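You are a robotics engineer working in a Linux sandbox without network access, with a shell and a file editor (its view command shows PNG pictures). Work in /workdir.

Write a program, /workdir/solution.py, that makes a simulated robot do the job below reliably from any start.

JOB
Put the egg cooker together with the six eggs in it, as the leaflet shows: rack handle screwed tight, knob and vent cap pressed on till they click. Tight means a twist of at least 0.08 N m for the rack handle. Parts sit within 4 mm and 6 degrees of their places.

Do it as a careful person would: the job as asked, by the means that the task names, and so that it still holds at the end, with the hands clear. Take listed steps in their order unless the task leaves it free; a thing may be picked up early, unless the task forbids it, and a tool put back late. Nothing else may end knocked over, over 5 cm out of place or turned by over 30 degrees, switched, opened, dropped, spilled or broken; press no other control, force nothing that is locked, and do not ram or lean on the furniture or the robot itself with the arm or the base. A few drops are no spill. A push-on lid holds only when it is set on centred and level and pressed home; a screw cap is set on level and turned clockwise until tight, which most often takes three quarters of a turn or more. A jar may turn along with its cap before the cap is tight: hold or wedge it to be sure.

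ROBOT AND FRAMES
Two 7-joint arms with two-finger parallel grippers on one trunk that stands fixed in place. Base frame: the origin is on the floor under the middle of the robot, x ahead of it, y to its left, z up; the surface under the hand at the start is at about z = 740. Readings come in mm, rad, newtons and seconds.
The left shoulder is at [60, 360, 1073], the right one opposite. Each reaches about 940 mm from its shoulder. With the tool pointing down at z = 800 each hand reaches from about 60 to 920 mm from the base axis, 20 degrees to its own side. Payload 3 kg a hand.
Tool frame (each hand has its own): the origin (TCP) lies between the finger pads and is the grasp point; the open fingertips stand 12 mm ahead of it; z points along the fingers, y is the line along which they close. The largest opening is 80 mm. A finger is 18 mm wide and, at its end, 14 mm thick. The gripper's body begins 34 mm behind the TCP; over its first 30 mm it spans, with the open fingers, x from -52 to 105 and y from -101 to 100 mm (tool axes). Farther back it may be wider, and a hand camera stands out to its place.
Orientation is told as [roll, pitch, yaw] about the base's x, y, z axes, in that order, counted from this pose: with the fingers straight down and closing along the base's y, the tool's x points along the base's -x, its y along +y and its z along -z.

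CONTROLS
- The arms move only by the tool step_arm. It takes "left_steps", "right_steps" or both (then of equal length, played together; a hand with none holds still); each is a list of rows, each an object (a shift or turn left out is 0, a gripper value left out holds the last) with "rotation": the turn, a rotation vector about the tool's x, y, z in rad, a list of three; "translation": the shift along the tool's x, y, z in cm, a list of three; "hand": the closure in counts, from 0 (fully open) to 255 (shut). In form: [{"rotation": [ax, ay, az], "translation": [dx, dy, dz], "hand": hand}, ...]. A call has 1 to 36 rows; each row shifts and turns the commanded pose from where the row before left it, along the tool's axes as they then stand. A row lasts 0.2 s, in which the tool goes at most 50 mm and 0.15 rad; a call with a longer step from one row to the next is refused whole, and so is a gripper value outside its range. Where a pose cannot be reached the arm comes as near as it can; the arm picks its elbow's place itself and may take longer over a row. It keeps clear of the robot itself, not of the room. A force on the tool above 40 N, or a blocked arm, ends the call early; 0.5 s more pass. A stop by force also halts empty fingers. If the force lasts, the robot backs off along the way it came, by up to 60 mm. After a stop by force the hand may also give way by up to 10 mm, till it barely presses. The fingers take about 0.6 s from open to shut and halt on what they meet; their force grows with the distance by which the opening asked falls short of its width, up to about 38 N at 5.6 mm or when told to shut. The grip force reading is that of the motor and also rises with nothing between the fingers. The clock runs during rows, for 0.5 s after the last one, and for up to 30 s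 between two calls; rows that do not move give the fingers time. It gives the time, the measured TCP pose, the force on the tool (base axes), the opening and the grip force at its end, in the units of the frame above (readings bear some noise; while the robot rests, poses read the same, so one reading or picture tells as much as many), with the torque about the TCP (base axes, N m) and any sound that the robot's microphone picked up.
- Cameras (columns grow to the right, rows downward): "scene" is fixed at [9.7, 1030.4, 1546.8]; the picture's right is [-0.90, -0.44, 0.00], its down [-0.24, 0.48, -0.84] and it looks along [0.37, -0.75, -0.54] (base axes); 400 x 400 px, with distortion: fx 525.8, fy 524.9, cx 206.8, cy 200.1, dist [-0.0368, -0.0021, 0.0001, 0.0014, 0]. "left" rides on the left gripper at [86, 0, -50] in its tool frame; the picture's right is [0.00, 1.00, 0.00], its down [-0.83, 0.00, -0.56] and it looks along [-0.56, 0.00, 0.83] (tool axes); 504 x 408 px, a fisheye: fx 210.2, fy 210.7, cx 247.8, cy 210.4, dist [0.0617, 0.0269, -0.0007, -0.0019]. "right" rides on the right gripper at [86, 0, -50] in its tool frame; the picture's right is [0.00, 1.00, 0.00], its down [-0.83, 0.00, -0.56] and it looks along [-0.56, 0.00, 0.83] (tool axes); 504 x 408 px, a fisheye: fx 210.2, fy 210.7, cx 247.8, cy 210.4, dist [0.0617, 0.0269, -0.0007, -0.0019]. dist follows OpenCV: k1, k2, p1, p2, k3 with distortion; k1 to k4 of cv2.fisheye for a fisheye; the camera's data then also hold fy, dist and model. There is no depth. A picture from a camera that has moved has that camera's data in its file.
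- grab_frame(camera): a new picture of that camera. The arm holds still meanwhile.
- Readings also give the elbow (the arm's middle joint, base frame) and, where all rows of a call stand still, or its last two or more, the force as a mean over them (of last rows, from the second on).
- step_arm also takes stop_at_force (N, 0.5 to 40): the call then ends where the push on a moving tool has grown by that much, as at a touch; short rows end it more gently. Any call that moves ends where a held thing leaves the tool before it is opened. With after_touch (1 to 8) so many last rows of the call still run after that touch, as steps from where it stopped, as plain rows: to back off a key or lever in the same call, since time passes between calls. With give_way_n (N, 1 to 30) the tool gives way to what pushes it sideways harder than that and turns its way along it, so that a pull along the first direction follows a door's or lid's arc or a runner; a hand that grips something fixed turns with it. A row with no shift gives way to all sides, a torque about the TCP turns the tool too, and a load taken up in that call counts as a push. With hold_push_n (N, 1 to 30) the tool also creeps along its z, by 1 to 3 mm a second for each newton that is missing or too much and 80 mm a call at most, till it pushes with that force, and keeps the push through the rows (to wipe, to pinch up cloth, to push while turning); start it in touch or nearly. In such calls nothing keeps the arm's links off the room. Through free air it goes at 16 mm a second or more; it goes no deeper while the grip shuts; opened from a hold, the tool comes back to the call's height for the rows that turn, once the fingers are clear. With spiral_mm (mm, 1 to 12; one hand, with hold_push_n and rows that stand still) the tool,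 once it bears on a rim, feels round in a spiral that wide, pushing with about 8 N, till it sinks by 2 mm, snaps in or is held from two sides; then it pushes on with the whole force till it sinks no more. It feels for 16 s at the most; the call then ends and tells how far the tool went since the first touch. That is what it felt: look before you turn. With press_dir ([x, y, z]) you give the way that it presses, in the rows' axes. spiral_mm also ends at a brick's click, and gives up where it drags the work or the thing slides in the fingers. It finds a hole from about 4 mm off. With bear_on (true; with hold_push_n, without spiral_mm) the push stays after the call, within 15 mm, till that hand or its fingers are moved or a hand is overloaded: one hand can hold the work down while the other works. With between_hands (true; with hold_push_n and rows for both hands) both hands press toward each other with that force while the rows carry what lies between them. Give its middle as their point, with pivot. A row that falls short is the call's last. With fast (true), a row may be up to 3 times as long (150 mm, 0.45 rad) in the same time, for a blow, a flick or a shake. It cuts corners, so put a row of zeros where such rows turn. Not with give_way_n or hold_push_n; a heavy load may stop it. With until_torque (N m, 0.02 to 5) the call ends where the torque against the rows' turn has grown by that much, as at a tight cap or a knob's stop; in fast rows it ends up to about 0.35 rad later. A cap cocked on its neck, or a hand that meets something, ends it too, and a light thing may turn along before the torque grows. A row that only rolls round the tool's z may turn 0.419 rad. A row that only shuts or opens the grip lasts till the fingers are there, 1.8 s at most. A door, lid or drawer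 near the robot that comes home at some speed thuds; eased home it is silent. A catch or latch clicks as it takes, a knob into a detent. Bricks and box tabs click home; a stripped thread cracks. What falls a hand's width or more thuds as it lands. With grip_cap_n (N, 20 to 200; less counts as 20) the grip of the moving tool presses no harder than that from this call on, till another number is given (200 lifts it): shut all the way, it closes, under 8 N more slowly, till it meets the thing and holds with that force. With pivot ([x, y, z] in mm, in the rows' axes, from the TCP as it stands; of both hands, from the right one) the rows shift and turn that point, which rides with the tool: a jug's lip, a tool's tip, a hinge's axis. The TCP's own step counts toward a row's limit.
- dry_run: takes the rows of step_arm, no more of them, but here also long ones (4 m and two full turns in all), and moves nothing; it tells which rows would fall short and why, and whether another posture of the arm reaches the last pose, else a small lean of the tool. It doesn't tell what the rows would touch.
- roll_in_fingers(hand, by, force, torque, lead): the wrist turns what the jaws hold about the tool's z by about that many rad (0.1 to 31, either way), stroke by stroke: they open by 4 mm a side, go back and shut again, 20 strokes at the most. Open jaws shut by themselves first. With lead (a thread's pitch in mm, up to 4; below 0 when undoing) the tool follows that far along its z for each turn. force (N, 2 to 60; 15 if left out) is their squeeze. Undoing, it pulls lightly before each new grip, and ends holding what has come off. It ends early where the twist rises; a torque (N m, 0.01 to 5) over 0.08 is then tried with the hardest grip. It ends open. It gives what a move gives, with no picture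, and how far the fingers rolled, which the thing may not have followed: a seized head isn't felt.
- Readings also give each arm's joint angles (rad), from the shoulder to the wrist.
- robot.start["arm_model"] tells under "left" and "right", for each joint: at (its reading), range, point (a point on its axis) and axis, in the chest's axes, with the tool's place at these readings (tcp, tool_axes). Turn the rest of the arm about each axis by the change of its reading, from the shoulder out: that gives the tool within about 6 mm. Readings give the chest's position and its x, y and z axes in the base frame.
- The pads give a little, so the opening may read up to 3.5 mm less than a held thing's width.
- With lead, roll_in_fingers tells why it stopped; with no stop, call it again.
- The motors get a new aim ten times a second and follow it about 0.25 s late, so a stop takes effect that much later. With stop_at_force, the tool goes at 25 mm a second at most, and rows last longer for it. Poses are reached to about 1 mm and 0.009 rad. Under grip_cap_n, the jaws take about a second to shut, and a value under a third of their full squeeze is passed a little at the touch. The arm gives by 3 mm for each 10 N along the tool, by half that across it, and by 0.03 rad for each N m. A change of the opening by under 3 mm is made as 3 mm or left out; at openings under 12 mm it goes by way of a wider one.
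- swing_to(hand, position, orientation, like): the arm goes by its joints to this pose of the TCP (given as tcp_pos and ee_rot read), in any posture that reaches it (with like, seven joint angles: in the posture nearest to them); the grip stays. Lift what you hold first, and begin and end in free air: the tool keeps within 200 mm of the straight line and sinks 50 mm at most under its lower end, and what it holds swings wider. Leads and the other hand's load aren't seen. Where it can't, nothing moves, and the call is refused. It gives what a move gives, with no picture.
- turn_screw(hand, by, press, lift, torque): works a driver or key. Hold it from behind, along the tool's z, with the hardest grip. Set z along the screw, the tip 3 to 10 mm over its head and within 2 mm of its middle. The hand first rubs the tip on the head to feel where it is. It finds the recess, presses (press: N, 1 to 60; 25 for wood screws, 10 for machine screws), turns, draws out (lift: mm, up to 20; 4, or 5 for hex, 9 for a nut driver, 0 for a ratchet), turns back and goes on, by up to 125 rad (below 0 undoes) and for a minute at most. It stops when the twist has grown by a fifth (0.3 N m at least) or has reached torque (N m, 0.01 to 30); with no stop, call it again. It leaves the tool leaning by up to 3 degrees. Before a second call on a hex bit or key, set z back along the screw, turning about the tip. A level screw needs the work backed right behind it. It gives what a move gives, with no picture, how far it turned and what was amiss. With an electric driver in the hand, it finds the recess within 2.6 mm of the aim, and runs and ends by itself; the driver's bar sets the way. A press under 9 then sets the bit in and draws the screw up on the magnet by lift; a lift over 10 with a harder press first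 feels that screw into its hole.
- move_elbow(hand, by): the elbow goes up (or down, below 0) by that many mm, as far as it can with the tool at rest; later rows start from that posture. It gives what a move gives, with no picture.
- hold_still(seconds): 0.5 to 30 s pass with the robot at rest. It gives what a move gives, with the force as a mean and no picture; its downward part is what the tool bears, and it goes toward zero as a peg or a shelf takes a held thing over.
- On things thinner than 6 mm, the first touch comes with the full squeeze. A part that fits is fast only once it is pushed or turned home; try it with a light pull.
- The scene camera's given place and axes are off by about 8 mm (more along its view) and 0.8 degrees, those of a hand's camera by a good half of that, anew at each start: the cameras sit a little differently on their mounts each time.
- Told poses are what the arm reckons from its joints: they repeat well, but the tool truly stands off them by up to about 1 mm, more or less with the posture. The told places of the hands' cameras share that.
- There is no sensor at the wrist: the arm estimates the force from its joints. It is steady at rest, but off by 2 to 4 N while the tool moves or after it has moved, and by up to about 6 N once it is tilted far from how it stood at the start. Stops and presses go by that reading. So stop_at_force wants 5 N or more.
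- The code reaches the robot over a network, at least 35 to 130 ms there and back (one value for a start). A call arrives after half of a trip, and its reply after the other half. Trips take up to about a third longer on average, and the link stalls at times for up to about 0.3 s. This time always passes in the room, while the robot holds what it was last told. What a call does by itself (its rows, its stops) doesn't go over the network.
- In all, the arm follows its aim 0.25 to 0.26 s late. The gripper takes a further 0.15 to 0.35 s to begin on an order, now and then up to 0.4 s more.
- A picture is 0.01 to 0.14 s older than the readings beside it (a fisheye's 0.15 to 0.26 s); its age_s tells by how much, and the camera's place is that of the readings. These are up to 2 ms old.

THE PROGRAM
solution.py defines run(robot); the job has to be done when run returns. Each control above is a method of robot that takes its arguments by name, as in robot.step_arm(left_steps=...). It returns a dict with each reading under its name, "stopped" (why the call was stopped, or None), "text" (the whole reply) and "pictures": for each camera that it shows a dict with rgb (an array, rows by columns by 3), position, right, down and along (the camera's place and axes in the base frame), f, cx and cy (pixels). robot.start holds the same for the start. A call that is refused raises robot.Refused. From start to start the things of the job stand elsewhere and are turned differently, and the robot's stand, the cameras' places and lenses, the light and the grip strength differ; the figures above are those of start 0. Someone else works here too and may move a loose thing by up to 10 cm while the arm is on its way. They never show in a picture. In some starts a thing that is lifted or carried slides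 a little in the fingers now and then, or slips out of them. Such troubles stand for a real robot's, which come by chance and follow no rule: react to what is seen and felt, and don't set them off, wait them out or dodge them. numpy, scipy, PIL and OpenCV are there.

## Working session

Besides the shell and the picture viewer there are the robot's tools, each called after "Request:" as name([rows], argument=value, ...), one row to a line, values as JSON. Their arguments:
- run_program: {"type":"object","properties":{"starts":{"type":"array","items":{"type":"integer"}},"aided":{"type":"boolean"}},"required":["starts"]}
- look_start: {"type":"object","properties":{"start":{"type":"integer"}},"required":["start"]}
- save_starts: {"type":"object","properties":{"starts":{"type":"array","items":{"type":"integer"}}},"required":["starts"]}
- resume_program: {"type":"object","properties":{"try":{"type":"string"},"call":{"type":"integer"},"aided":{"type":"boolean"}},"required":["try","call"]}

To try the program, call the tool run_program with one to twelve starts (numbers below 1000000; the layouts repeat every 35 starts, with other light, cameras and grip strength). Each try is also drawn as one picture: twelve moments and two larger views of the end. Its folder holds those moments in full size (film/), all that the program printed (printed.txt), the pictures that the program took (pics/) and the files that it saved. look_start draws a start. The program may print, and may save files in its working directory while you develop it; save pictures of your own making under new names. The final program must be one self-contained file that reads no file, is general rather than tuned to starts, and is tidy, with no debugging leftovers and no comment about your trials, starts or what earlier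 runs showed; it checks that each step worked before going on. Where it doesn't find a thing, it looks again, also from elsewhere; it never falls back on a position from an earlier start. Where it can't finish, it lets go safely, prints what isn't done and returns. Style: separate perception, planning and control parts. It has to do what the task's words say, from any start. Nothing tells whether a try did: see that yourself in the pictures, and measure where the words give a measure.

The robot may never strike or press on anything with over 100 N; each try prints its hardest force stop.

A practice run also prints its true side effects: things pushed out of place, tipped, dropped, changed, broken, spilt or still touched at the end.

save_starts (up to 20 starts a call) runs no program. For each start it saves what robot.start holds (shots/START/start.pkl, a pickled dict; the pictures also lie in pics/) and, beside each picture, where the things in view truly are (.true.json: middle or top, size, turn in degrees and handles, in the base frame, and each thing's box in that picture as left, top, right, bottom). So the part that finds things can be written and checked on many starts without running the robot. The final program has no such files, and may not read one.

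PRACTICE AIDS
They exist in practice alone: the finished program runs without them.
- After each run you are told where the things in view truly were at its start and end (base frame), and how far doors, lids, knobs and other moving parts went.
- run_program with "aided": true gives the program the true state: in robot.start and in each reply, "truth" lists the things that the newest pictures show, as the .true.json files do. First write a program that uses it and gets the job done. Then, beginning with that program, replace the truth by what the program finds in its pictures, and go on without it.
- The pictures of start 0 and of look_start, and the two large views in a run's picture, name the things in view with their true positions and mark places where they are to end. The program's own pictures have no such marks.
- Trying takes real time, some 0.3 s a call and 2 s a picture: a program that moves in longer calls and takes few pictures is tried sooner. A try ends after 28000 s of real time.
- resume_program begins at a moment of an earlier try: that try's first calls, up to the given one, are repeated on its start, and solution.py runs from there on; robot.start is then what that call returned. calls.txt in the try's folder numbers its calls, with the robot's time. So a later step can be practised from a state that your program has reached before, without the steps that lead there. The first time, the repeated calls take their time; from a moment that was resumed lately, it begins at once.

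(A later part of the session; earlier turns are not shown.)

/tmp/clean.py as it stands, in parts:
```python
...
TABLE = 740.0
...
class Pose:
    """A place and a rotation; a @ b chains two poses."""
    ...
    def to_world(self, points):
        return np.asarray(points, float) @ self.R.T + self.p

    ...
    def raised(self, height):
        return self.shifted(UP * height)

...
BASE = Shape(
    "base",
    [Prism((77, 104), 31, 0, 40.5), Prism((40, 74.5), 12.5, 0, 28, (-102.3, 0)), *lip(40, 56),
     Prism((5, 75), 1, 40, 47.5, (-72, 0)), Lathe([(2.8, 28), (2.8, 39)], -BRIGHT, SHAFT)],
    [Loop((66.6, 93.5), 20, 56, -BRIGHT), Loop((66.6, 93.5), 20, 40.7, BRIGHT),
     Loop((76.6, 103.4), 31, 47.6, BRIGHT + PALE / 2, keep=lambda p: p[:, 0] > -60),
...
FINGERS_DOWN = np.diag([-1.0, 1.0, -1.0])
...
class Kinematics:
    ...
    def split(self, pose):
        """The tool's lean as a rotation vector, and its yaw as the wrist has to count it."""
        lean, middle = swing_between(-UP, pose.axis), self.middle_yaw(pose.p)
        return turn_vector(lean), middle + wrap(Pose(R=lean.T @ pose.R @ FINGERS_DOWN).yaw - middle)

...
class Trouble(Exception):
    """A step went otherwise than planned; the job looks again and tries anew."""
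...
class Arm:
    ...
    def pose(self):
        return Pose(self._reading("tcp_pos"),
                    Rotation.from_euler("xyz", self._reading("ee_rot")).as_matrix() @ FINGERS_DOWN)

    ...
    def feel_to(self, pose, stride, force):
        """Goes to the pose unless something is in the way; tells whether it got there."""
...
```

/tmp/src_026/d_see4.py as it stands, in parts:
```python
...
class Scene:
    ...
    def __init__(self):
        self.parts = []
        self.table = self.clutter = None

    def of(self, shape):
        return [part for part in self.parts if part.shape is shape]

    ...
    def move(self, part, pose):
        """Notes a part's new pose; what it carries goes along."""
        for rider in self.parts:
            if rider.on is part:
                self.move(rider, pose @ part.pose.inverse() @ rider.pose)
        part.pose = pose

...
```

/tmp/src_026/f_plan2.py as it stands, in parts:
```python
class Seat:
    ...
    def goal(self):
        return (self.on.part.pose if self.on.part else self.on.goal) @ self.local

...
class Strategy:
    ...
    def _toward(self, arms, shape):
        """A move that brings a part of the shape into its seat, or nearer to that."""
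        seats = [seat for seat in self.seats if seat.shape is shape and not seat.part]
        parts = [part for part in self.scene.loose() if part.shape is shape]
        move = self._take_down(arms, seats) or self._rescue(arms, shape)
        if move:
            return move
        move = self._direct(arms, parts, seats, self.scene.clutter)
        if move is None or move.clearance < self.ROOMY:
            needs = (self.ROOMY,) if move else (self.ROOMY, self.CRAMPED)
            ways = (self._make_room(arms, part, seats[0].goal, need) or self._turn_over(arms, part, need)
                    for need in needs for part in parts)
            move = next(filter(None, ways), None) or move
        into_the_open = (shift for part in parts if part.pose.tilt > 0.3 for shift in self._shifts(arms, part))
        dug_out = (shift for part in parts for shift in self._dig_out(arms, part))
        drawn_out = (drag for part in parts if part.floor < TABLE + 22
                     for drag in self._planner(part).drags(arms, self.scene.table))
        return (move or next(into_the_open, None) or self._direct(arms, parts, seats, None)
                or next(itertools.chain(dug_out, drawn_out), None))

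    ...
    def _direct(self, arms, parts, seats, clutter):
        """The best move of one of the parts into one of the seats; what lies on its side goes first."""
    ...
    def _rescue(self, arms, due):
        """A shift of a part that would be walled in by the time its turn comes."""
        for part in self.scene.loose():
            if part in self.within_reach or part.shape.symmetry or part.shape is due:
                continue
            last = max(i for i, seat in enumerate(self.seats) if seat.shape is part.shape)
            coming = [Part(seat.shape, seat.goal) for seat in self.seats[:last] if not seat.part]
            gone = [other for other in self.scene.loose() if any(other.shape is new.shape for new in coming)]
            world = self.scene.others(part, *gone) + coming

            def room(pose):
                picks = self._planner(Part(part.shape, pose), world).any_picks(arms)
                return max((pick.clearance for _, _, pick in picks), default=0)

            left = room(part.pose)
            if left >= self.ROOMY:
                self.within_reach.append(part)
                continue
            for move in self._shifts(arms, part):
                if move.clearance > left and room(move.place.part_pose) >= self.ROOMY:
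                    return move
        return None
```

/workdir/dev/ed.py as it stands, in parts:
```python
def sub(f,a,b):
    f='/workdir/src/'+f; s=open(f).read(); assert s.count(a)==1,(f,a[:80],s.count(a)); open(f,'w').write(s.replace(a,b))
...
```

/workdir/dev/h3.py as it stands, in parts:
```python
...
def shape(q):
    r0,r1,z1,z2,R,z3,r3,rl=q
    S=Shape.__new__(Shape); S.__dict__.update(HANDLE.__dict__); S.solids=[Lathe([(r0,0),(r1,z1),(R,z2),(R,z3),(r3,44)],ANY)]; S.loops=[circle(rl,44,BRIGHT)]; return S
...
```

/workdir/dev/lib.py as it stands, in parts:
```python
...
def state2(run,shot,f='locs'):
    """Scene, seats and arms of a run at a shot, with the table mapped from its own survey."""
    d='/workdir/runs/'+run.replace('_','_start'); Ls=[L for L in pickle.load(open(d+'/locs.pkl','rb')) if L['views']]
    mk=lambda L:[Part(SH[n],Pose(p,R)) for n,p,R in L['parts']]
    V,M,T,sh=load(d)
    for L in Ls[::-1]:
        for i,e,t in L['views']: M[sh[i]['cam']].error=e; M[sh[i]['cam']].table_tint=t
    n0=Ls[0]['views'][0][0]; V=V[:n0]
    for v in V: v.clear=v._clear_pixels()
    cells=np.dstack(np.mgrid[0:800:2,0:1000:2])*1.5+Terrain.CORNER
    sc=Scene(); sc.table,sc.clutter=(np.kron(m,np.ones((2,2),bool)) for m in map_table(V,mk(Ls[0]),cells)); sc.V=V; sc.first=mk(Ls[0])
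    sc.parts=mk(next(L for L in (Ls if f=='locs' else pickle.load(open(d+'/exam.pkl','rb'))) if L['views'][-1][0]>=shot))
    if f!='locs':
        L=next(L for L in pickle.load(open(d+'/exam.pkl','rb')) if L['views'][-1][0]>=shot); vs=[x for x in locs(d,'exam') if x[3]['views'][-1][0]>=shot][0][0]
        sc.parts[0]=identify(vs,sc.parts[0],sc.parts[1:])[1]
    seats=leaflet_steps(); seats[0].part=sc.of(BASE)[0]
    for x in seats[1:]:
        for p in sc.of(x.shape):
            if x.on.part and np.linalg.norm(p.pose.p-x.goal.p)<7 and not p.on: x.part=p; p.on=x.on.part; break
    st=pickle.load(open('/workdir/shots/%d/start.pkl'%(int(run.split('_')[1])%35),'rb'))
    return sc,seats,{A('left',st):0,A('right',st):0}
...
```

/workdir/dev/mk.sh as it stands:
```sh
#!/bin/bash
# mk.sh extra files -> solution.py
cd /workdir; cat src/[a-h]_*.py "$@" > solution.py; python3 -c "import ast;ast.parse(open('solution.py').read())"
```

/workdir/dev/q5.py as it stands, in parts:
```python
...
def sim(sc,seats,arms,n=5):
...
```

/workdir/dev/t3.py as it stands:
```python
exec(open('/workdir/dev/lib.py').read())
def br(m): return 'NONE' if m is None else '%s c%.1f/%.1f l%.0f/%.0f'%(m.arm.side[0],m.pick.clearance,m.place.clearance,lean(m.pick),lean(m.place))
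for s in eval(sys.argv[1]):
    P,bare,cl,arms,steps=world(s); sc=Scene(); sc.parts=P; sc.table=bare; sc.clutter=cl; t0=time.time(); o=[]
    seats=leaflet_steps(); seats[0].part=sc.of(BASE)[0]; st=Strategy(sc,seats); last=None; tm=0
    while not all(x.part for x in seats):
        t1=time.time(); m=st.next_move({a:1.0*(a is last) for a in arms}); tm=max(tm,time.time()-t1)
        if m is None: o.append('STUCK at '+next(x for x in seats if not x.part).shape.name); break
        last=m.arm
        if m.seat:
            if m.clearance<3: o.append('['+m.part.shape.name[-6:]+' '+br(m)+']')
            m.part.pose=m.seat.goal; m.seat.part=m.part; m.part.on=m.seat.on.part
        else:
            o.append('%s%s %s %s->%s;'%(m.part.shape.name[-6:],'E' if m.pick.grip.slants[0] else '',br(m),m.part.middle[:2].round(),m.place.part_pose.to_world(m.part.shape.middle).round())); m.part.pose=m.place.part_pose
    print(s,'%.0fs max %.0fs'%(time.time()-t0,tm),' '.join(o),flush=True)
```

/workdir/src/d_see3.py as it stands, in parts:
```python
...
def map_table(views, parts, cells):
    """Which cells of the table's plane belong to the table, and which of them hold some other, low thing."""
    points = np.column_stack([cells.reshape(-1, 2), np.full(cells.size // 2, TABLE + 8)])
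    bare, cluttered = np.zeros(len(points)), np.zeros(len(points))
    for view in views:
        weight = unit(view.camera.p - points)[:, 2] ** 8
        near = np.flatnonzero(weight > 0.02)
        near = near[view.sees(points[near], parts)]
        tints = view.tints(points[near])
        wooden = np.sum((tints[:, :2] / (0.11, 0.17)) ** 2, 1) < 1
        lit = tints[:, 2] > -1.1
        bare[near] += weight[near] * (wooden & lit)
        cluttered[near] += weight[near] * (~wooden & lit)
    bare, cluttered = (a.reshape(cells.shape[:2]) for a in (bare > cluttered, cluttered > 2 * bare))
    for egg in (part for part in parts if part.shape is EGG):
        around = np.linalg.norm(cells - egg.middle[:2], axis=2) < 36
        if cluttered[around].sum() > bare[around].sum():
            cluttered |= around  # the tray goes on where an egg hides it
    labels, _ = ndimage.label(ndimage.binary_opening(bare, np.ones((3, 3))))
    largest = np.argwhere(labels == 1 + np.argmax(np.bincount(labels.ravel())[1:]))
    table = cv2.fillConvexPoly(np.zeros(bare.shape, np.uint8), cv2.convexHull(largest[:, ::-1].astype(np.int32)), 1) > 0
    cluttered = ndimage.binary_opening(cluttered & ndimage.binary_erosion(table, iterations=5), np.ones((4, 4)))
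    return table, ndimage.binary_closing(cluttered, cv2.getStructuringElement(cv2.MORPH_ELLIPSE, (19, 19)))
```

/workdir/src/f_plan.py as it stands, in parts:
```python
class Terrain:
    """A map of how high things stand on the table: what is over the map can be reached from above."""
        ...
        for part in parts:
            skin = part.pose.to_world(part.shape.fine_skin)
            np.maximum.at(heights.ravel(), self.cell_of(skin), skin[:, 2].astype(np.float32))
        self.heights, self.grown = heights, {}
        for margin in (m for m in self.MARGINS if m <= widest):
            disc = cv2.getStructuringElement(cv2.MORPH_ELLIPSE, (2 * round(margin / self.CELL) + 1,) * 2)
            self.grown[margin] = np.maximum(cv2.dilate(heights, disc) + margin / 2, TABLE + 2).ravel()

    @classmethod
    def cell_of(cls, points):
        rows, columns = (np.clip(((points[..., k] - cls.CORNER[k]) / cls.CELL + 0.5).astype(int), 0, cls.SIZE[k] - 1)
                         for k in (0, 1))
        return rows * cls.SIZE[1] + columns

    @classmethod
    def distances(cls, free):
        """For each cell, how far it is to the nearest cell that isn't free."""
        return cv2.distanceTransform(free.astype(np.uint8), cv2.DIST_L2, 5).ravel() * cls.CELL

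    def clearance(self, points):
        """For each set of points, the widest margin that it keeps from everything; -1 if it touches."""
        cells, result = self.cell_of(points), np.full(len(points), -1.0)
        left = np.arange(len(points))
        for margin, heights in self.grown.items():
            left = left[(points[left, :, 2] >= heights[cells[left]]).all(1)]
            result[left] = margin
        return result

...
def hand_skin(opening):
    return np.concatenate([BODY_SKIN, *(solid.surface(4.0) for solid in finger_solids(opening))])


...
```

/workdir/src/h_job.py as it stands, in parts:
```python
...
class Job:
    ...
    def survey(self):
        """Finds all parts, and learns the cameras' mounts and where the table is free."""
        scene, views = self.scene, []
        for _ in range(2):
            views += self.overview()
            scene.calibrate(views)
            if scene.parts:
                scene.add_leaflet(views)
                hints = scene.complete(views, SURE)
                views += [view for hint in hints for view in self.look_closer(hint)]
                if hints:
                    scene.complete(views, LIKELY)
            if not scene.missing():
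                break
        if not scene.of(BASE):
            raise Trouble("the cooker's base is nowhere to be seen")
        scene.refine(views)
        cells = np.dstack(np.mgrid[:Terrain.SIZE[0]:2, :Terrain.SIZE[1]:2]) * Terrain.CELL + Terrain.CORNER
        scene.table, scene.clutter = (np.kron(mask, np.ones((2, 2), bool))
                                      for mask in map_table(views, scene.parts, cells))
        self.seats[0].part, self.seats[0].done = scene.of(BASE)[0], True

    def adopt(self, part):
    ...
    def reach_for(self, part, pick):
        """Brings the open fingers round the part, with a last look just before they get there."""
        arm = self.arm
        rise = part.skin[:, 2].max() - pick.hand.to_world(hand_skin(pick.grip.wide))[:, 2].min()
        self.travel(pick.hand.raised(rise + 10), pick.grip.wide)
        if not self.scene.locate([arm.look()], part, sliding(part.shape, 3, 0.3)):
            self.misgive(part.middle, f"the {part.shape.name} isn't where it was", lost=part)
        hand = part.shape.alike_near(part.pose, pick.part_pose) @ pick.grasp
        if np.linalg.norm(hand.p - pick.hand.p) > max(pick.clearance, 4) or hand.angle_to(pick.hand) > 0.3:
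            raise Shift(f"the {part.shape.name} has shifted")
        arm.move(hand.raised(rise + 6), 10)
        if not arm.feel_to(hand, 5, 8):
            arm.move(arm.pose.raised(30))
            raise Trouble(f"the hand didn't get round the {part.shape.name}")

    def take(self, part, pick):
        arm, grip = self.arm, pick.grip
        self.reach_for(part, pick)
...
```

View /workdir/v/a.png

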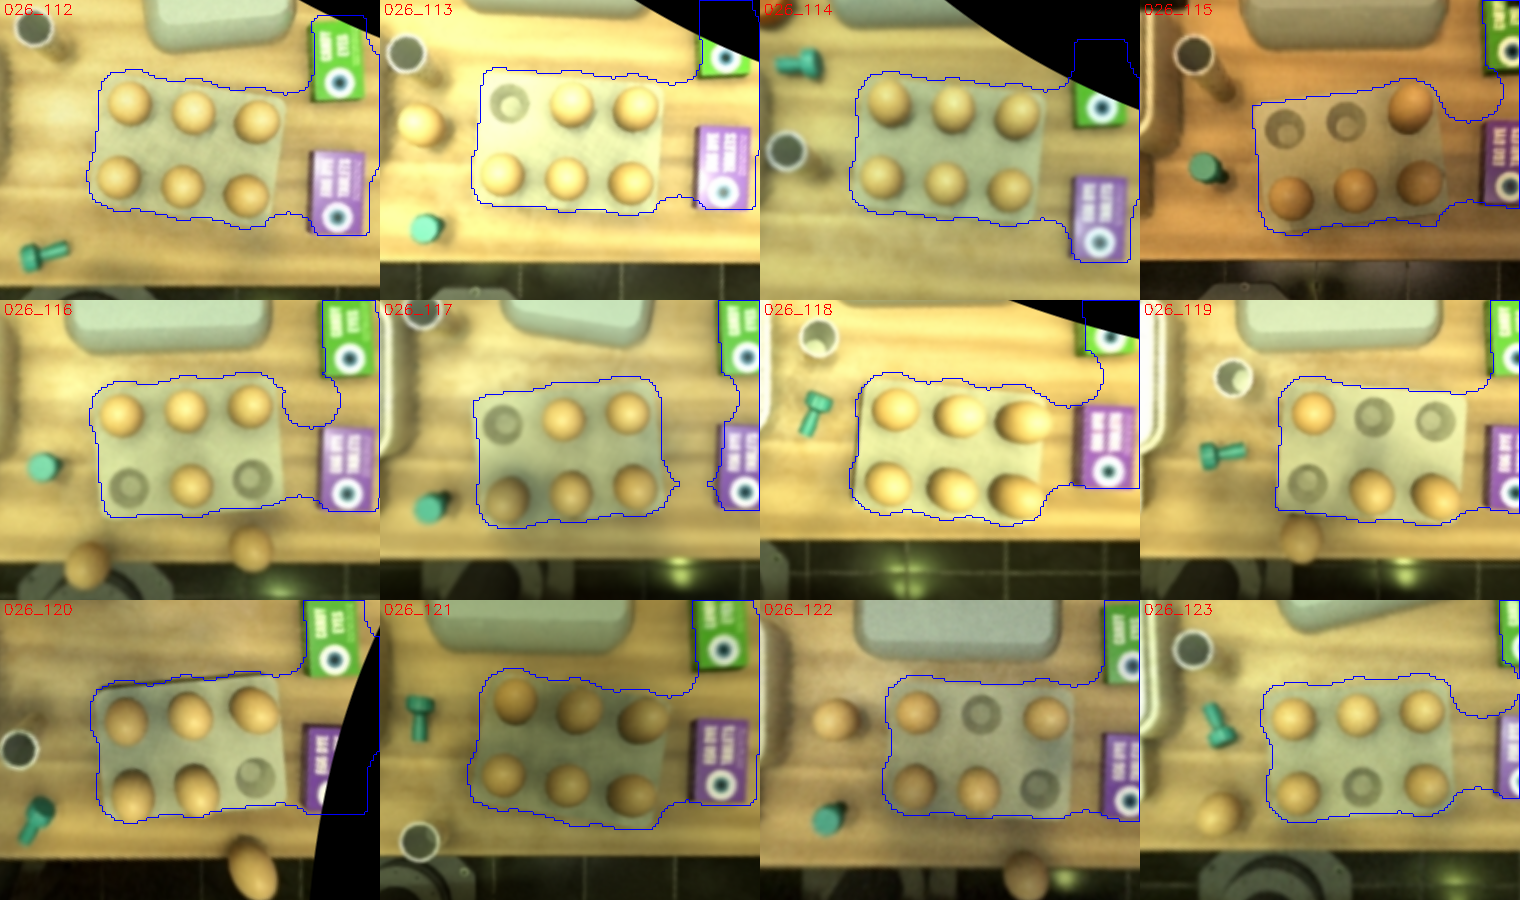

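```bash
cd /workdir; cat > /tmp/e.py <<'E'
exec(open('/workdir/dev/ed.py').read())
sub('d_see3.py','axis=2) < 36','axis=2) < 34')
sub('d_see4.py','''        self.table = self.clutter = None
''','''        self.table = self.clutter = None  # maps of the table top and of the low things on it
        self.felt = None  # those of the low things that the fingers have met
''')
sub('h_job.py','''        self.seats[0].part, self.seats[0].done = scene.of(BASE)[0], True
''','''        scene.felt = np.zeros_like(scene.clutter)
        self.seats[0].part, self.seats[0].done = scene.of(BASE)[0], True
''')
sub('h_job.py','''        if not arm.feel_to(hand, 5, 8):
            arm.move(arm.pose.raised(30))
            raise Trouble(f"the hand didn't get round the {part.shape.name}")
''','''        if not arm.feel_to(hand, 5, 8):
            self.scene.felt |= Terrain.low_cells(arm.pose.to_world(hand_skin(arm.opening)))
            self.scene.clutter |= self.scene.felt
            arm.move(arm.pose.raised(30))
            raise Trouble(f"the hand didn't get round the {part.shape.name}")
''')
sub('f_plan.py','''    def clearance(self, points):''','''    @classmethod
    def low_cells(cls, points):
        """A map of the cells round those of the points that are low enough to meet clutter."""
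        cells = np.zeros(cls.SIZE, bool)
        cells.ravel()[cls.cell_of(points[points[:, 2] < TABLE + cls.CLUTTER_HEIGHT + 3])] = True
        return ndimage.binary_dilation(cells, iterations=3)

    def clearance(self, points):''')
sub('f_plan2.py','''or self._direct(arms, parts, seats, None)
''','''or self._direct(arms, parts, seats, self.scene.felt)
''')
sub('f_plan2.py','''seat.goal) for seat in self.seats[:last] if not seat.part]''','''seat.goal.raised(12)) for seat in self.seats[:last] if not seat.part]''')
sub('f_plan2.py','''"""A shift of a part that would be walled in by the time its turn comes."""''','''"""A shift of a part that would be walled in, or nearly so, by the time its turn comes."""''')
E
python3 /tmp/e.py; sed -i 's/sc.V=V; sc.first/sc.felt=np.zeros_like(sc.clutter); sc.V=V; sc.first/' dev/lib.py; sed -i 's/sc.clutter=cl; t0/sc.clutter=cl; sc.felt=np.zeros_like(cl); t0/' dev/t3.py; python3 dev/final.py /tmp/clean.py
cat > /tmp/a.py <<'E'
exec(open('/workdir/dev/q5.py').read().split("if __name__")[0])
sc,seats,arms=state2('026_113',66); print(sim(sc,seats,arms,1))
sc,seats,arms=state2('026_113',10); print(sim(sc,seats,arms,3))
sc,seats,arms=state2('026_123',99); print(sim(sc,seats,arms,4))
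sc,seats,arms=state2('026_123',99); sc.clutter[:]=False; print('no clutter',sim(sc,seats,arms,1))
sc,seats,arms=state2('026_123',99); sc.clutter[:]=False
h=Pose([455.4,-138.3,771.0],Rotation.from_euler('xyz',[1.4,-16.7,158.1],degrees=True).as_matrix()@FINGERS_DOWN)
sc.felt|=Terrain.low_cells(h.to_world(hand_skin(53.4))); sc.clutter|=sc.felt; print(sc.felt.sum()); print('felt',sim(sc,seats,arms,3))
E
OMP_NUM_THREADS=1 python3 /tmp/a.py
```

```text
unused shows_to 158 {'eye'}
once ['run']
never read set()
2523 lines 129206 bytes
poaching cup l c6.0/3.0 l30/30 s0 [854.  63. 756.] t0->SEAT t0 2s;
poaching cup l c12.0/4.5 l20/20 s0 [854.  63. 756.] t0->[715. -90. 759.] t0 6s;
   timer knob l c4.5/12.0 l10/10 s0 [840. 147. 749.] t0->SEAT t0 8s;
   water beaker r c12.0/18.0 l0/0 s0 [ 637. -103.  773.] t0->SEAT t0 1s;
egg l c4.5/12.0 l7/3 s60 [ 455. -138.  762.] t97->[ 445. -105.  761.] t87 9s;
   egg r c3.0/4.5 l11/80 s0 [ 445. -105.  761.] t87->SEAT t0 0s;
no clutter egg r c12.0/4.5 l27/70 s0 [ 455. -138.  762.] t97->SEAT t0 8s;
525
felt egg r c18.0/12.0 l2/8 s80 [ 455. -138.  762.] t97->[ 490. -180.  761.] t87 9s;
   egg r c9.0/4.5 l7/80 s0 [ 490. -180.  761.] t87->SEAT t0 0s;
```

```bash
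cd /workdir; export OMP_NUM_THREADS=1; (timeout 1100 python3 dev/t3.py "range(0,24,2)" > /tmp/t3a.txt 2>&1 &); timeout 570 python3 dev/t3.py "range(1,24,2)" > /tmp/t3b.txt 2>&1; sort -n /tmp/t3a.txt /tmp/t3b.txt | cut -c1-260
```

```text
0 26s max 8s handleE r c9.0/18.0 l10/10 [ 380. -186.]->[355. 135. 752.];
1 27s max 8s 
2 24s max 9s 
3 27s max 10s handleE l c9.0/18.0 l1/1 [ 503. -148.]->[430. 180. 752.];
4 26s max 9s handleE l c9.0/18.0 l1/1 [ 442. -207.]->[400. 165. 752.];
5 30s max 12s 
6 33s max 9s ng cup r c18.0/18.0 l30/30 [859.  -3.]->[490. 135. 756.];
7 33s max 14s ng cup l c12.0/4.5 l0/0 [796. 110.]->[ 565. -120.  756.];
8 43s max 14s ng cup l c18.0/4.5 l20/20 [854.  63.]->[ 655. -120.  756.];
9 34s max 7s ng cup r c9.0/18.0 l30/30 [849. -75.]->[ 490. -120.  756.]; ng cup l c12.0/18.0 l0/0 [761.  29.]->[ 490. -225.  756.];
10 26s max 10s 
11 31s max 11s 
12 24s max 8s 
13 29s max 9s handleE r c6.0/18.0 l1/1 [ 525. -254.]->[ 430. -240.  752.]; handleE r c18.0/18.0 l1/1 [ 430. -240.]->[430.  90. 752.];
14 25s max 9s ng cup l c12.0/18.0 l10/10 [718.  70.]->[385. 195. 756.];
15 24s max 9s 
16 30s max 12s r tier l c18.0/18.0 l0/0 [586. 145.]->[565. 180. 799.]; handleE l c6.0/18.0 l10/10 [ 435. -249.]->[340.  90. 752.];
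17 25s max 9s 
18 28s max 8s handle r c6.0/6.0 l10/10 [525. -92.]->[ 430. -450.  752.];
19 25s max 9s 
20 24s max 8s 
21 23s max 9s 
23 27s max 10s 
```

```bash
cd /workdir; grep '^22' /tmp/t3a.txt; dev/mk.sh dev/dbg.py
```

```text
(no output)
```

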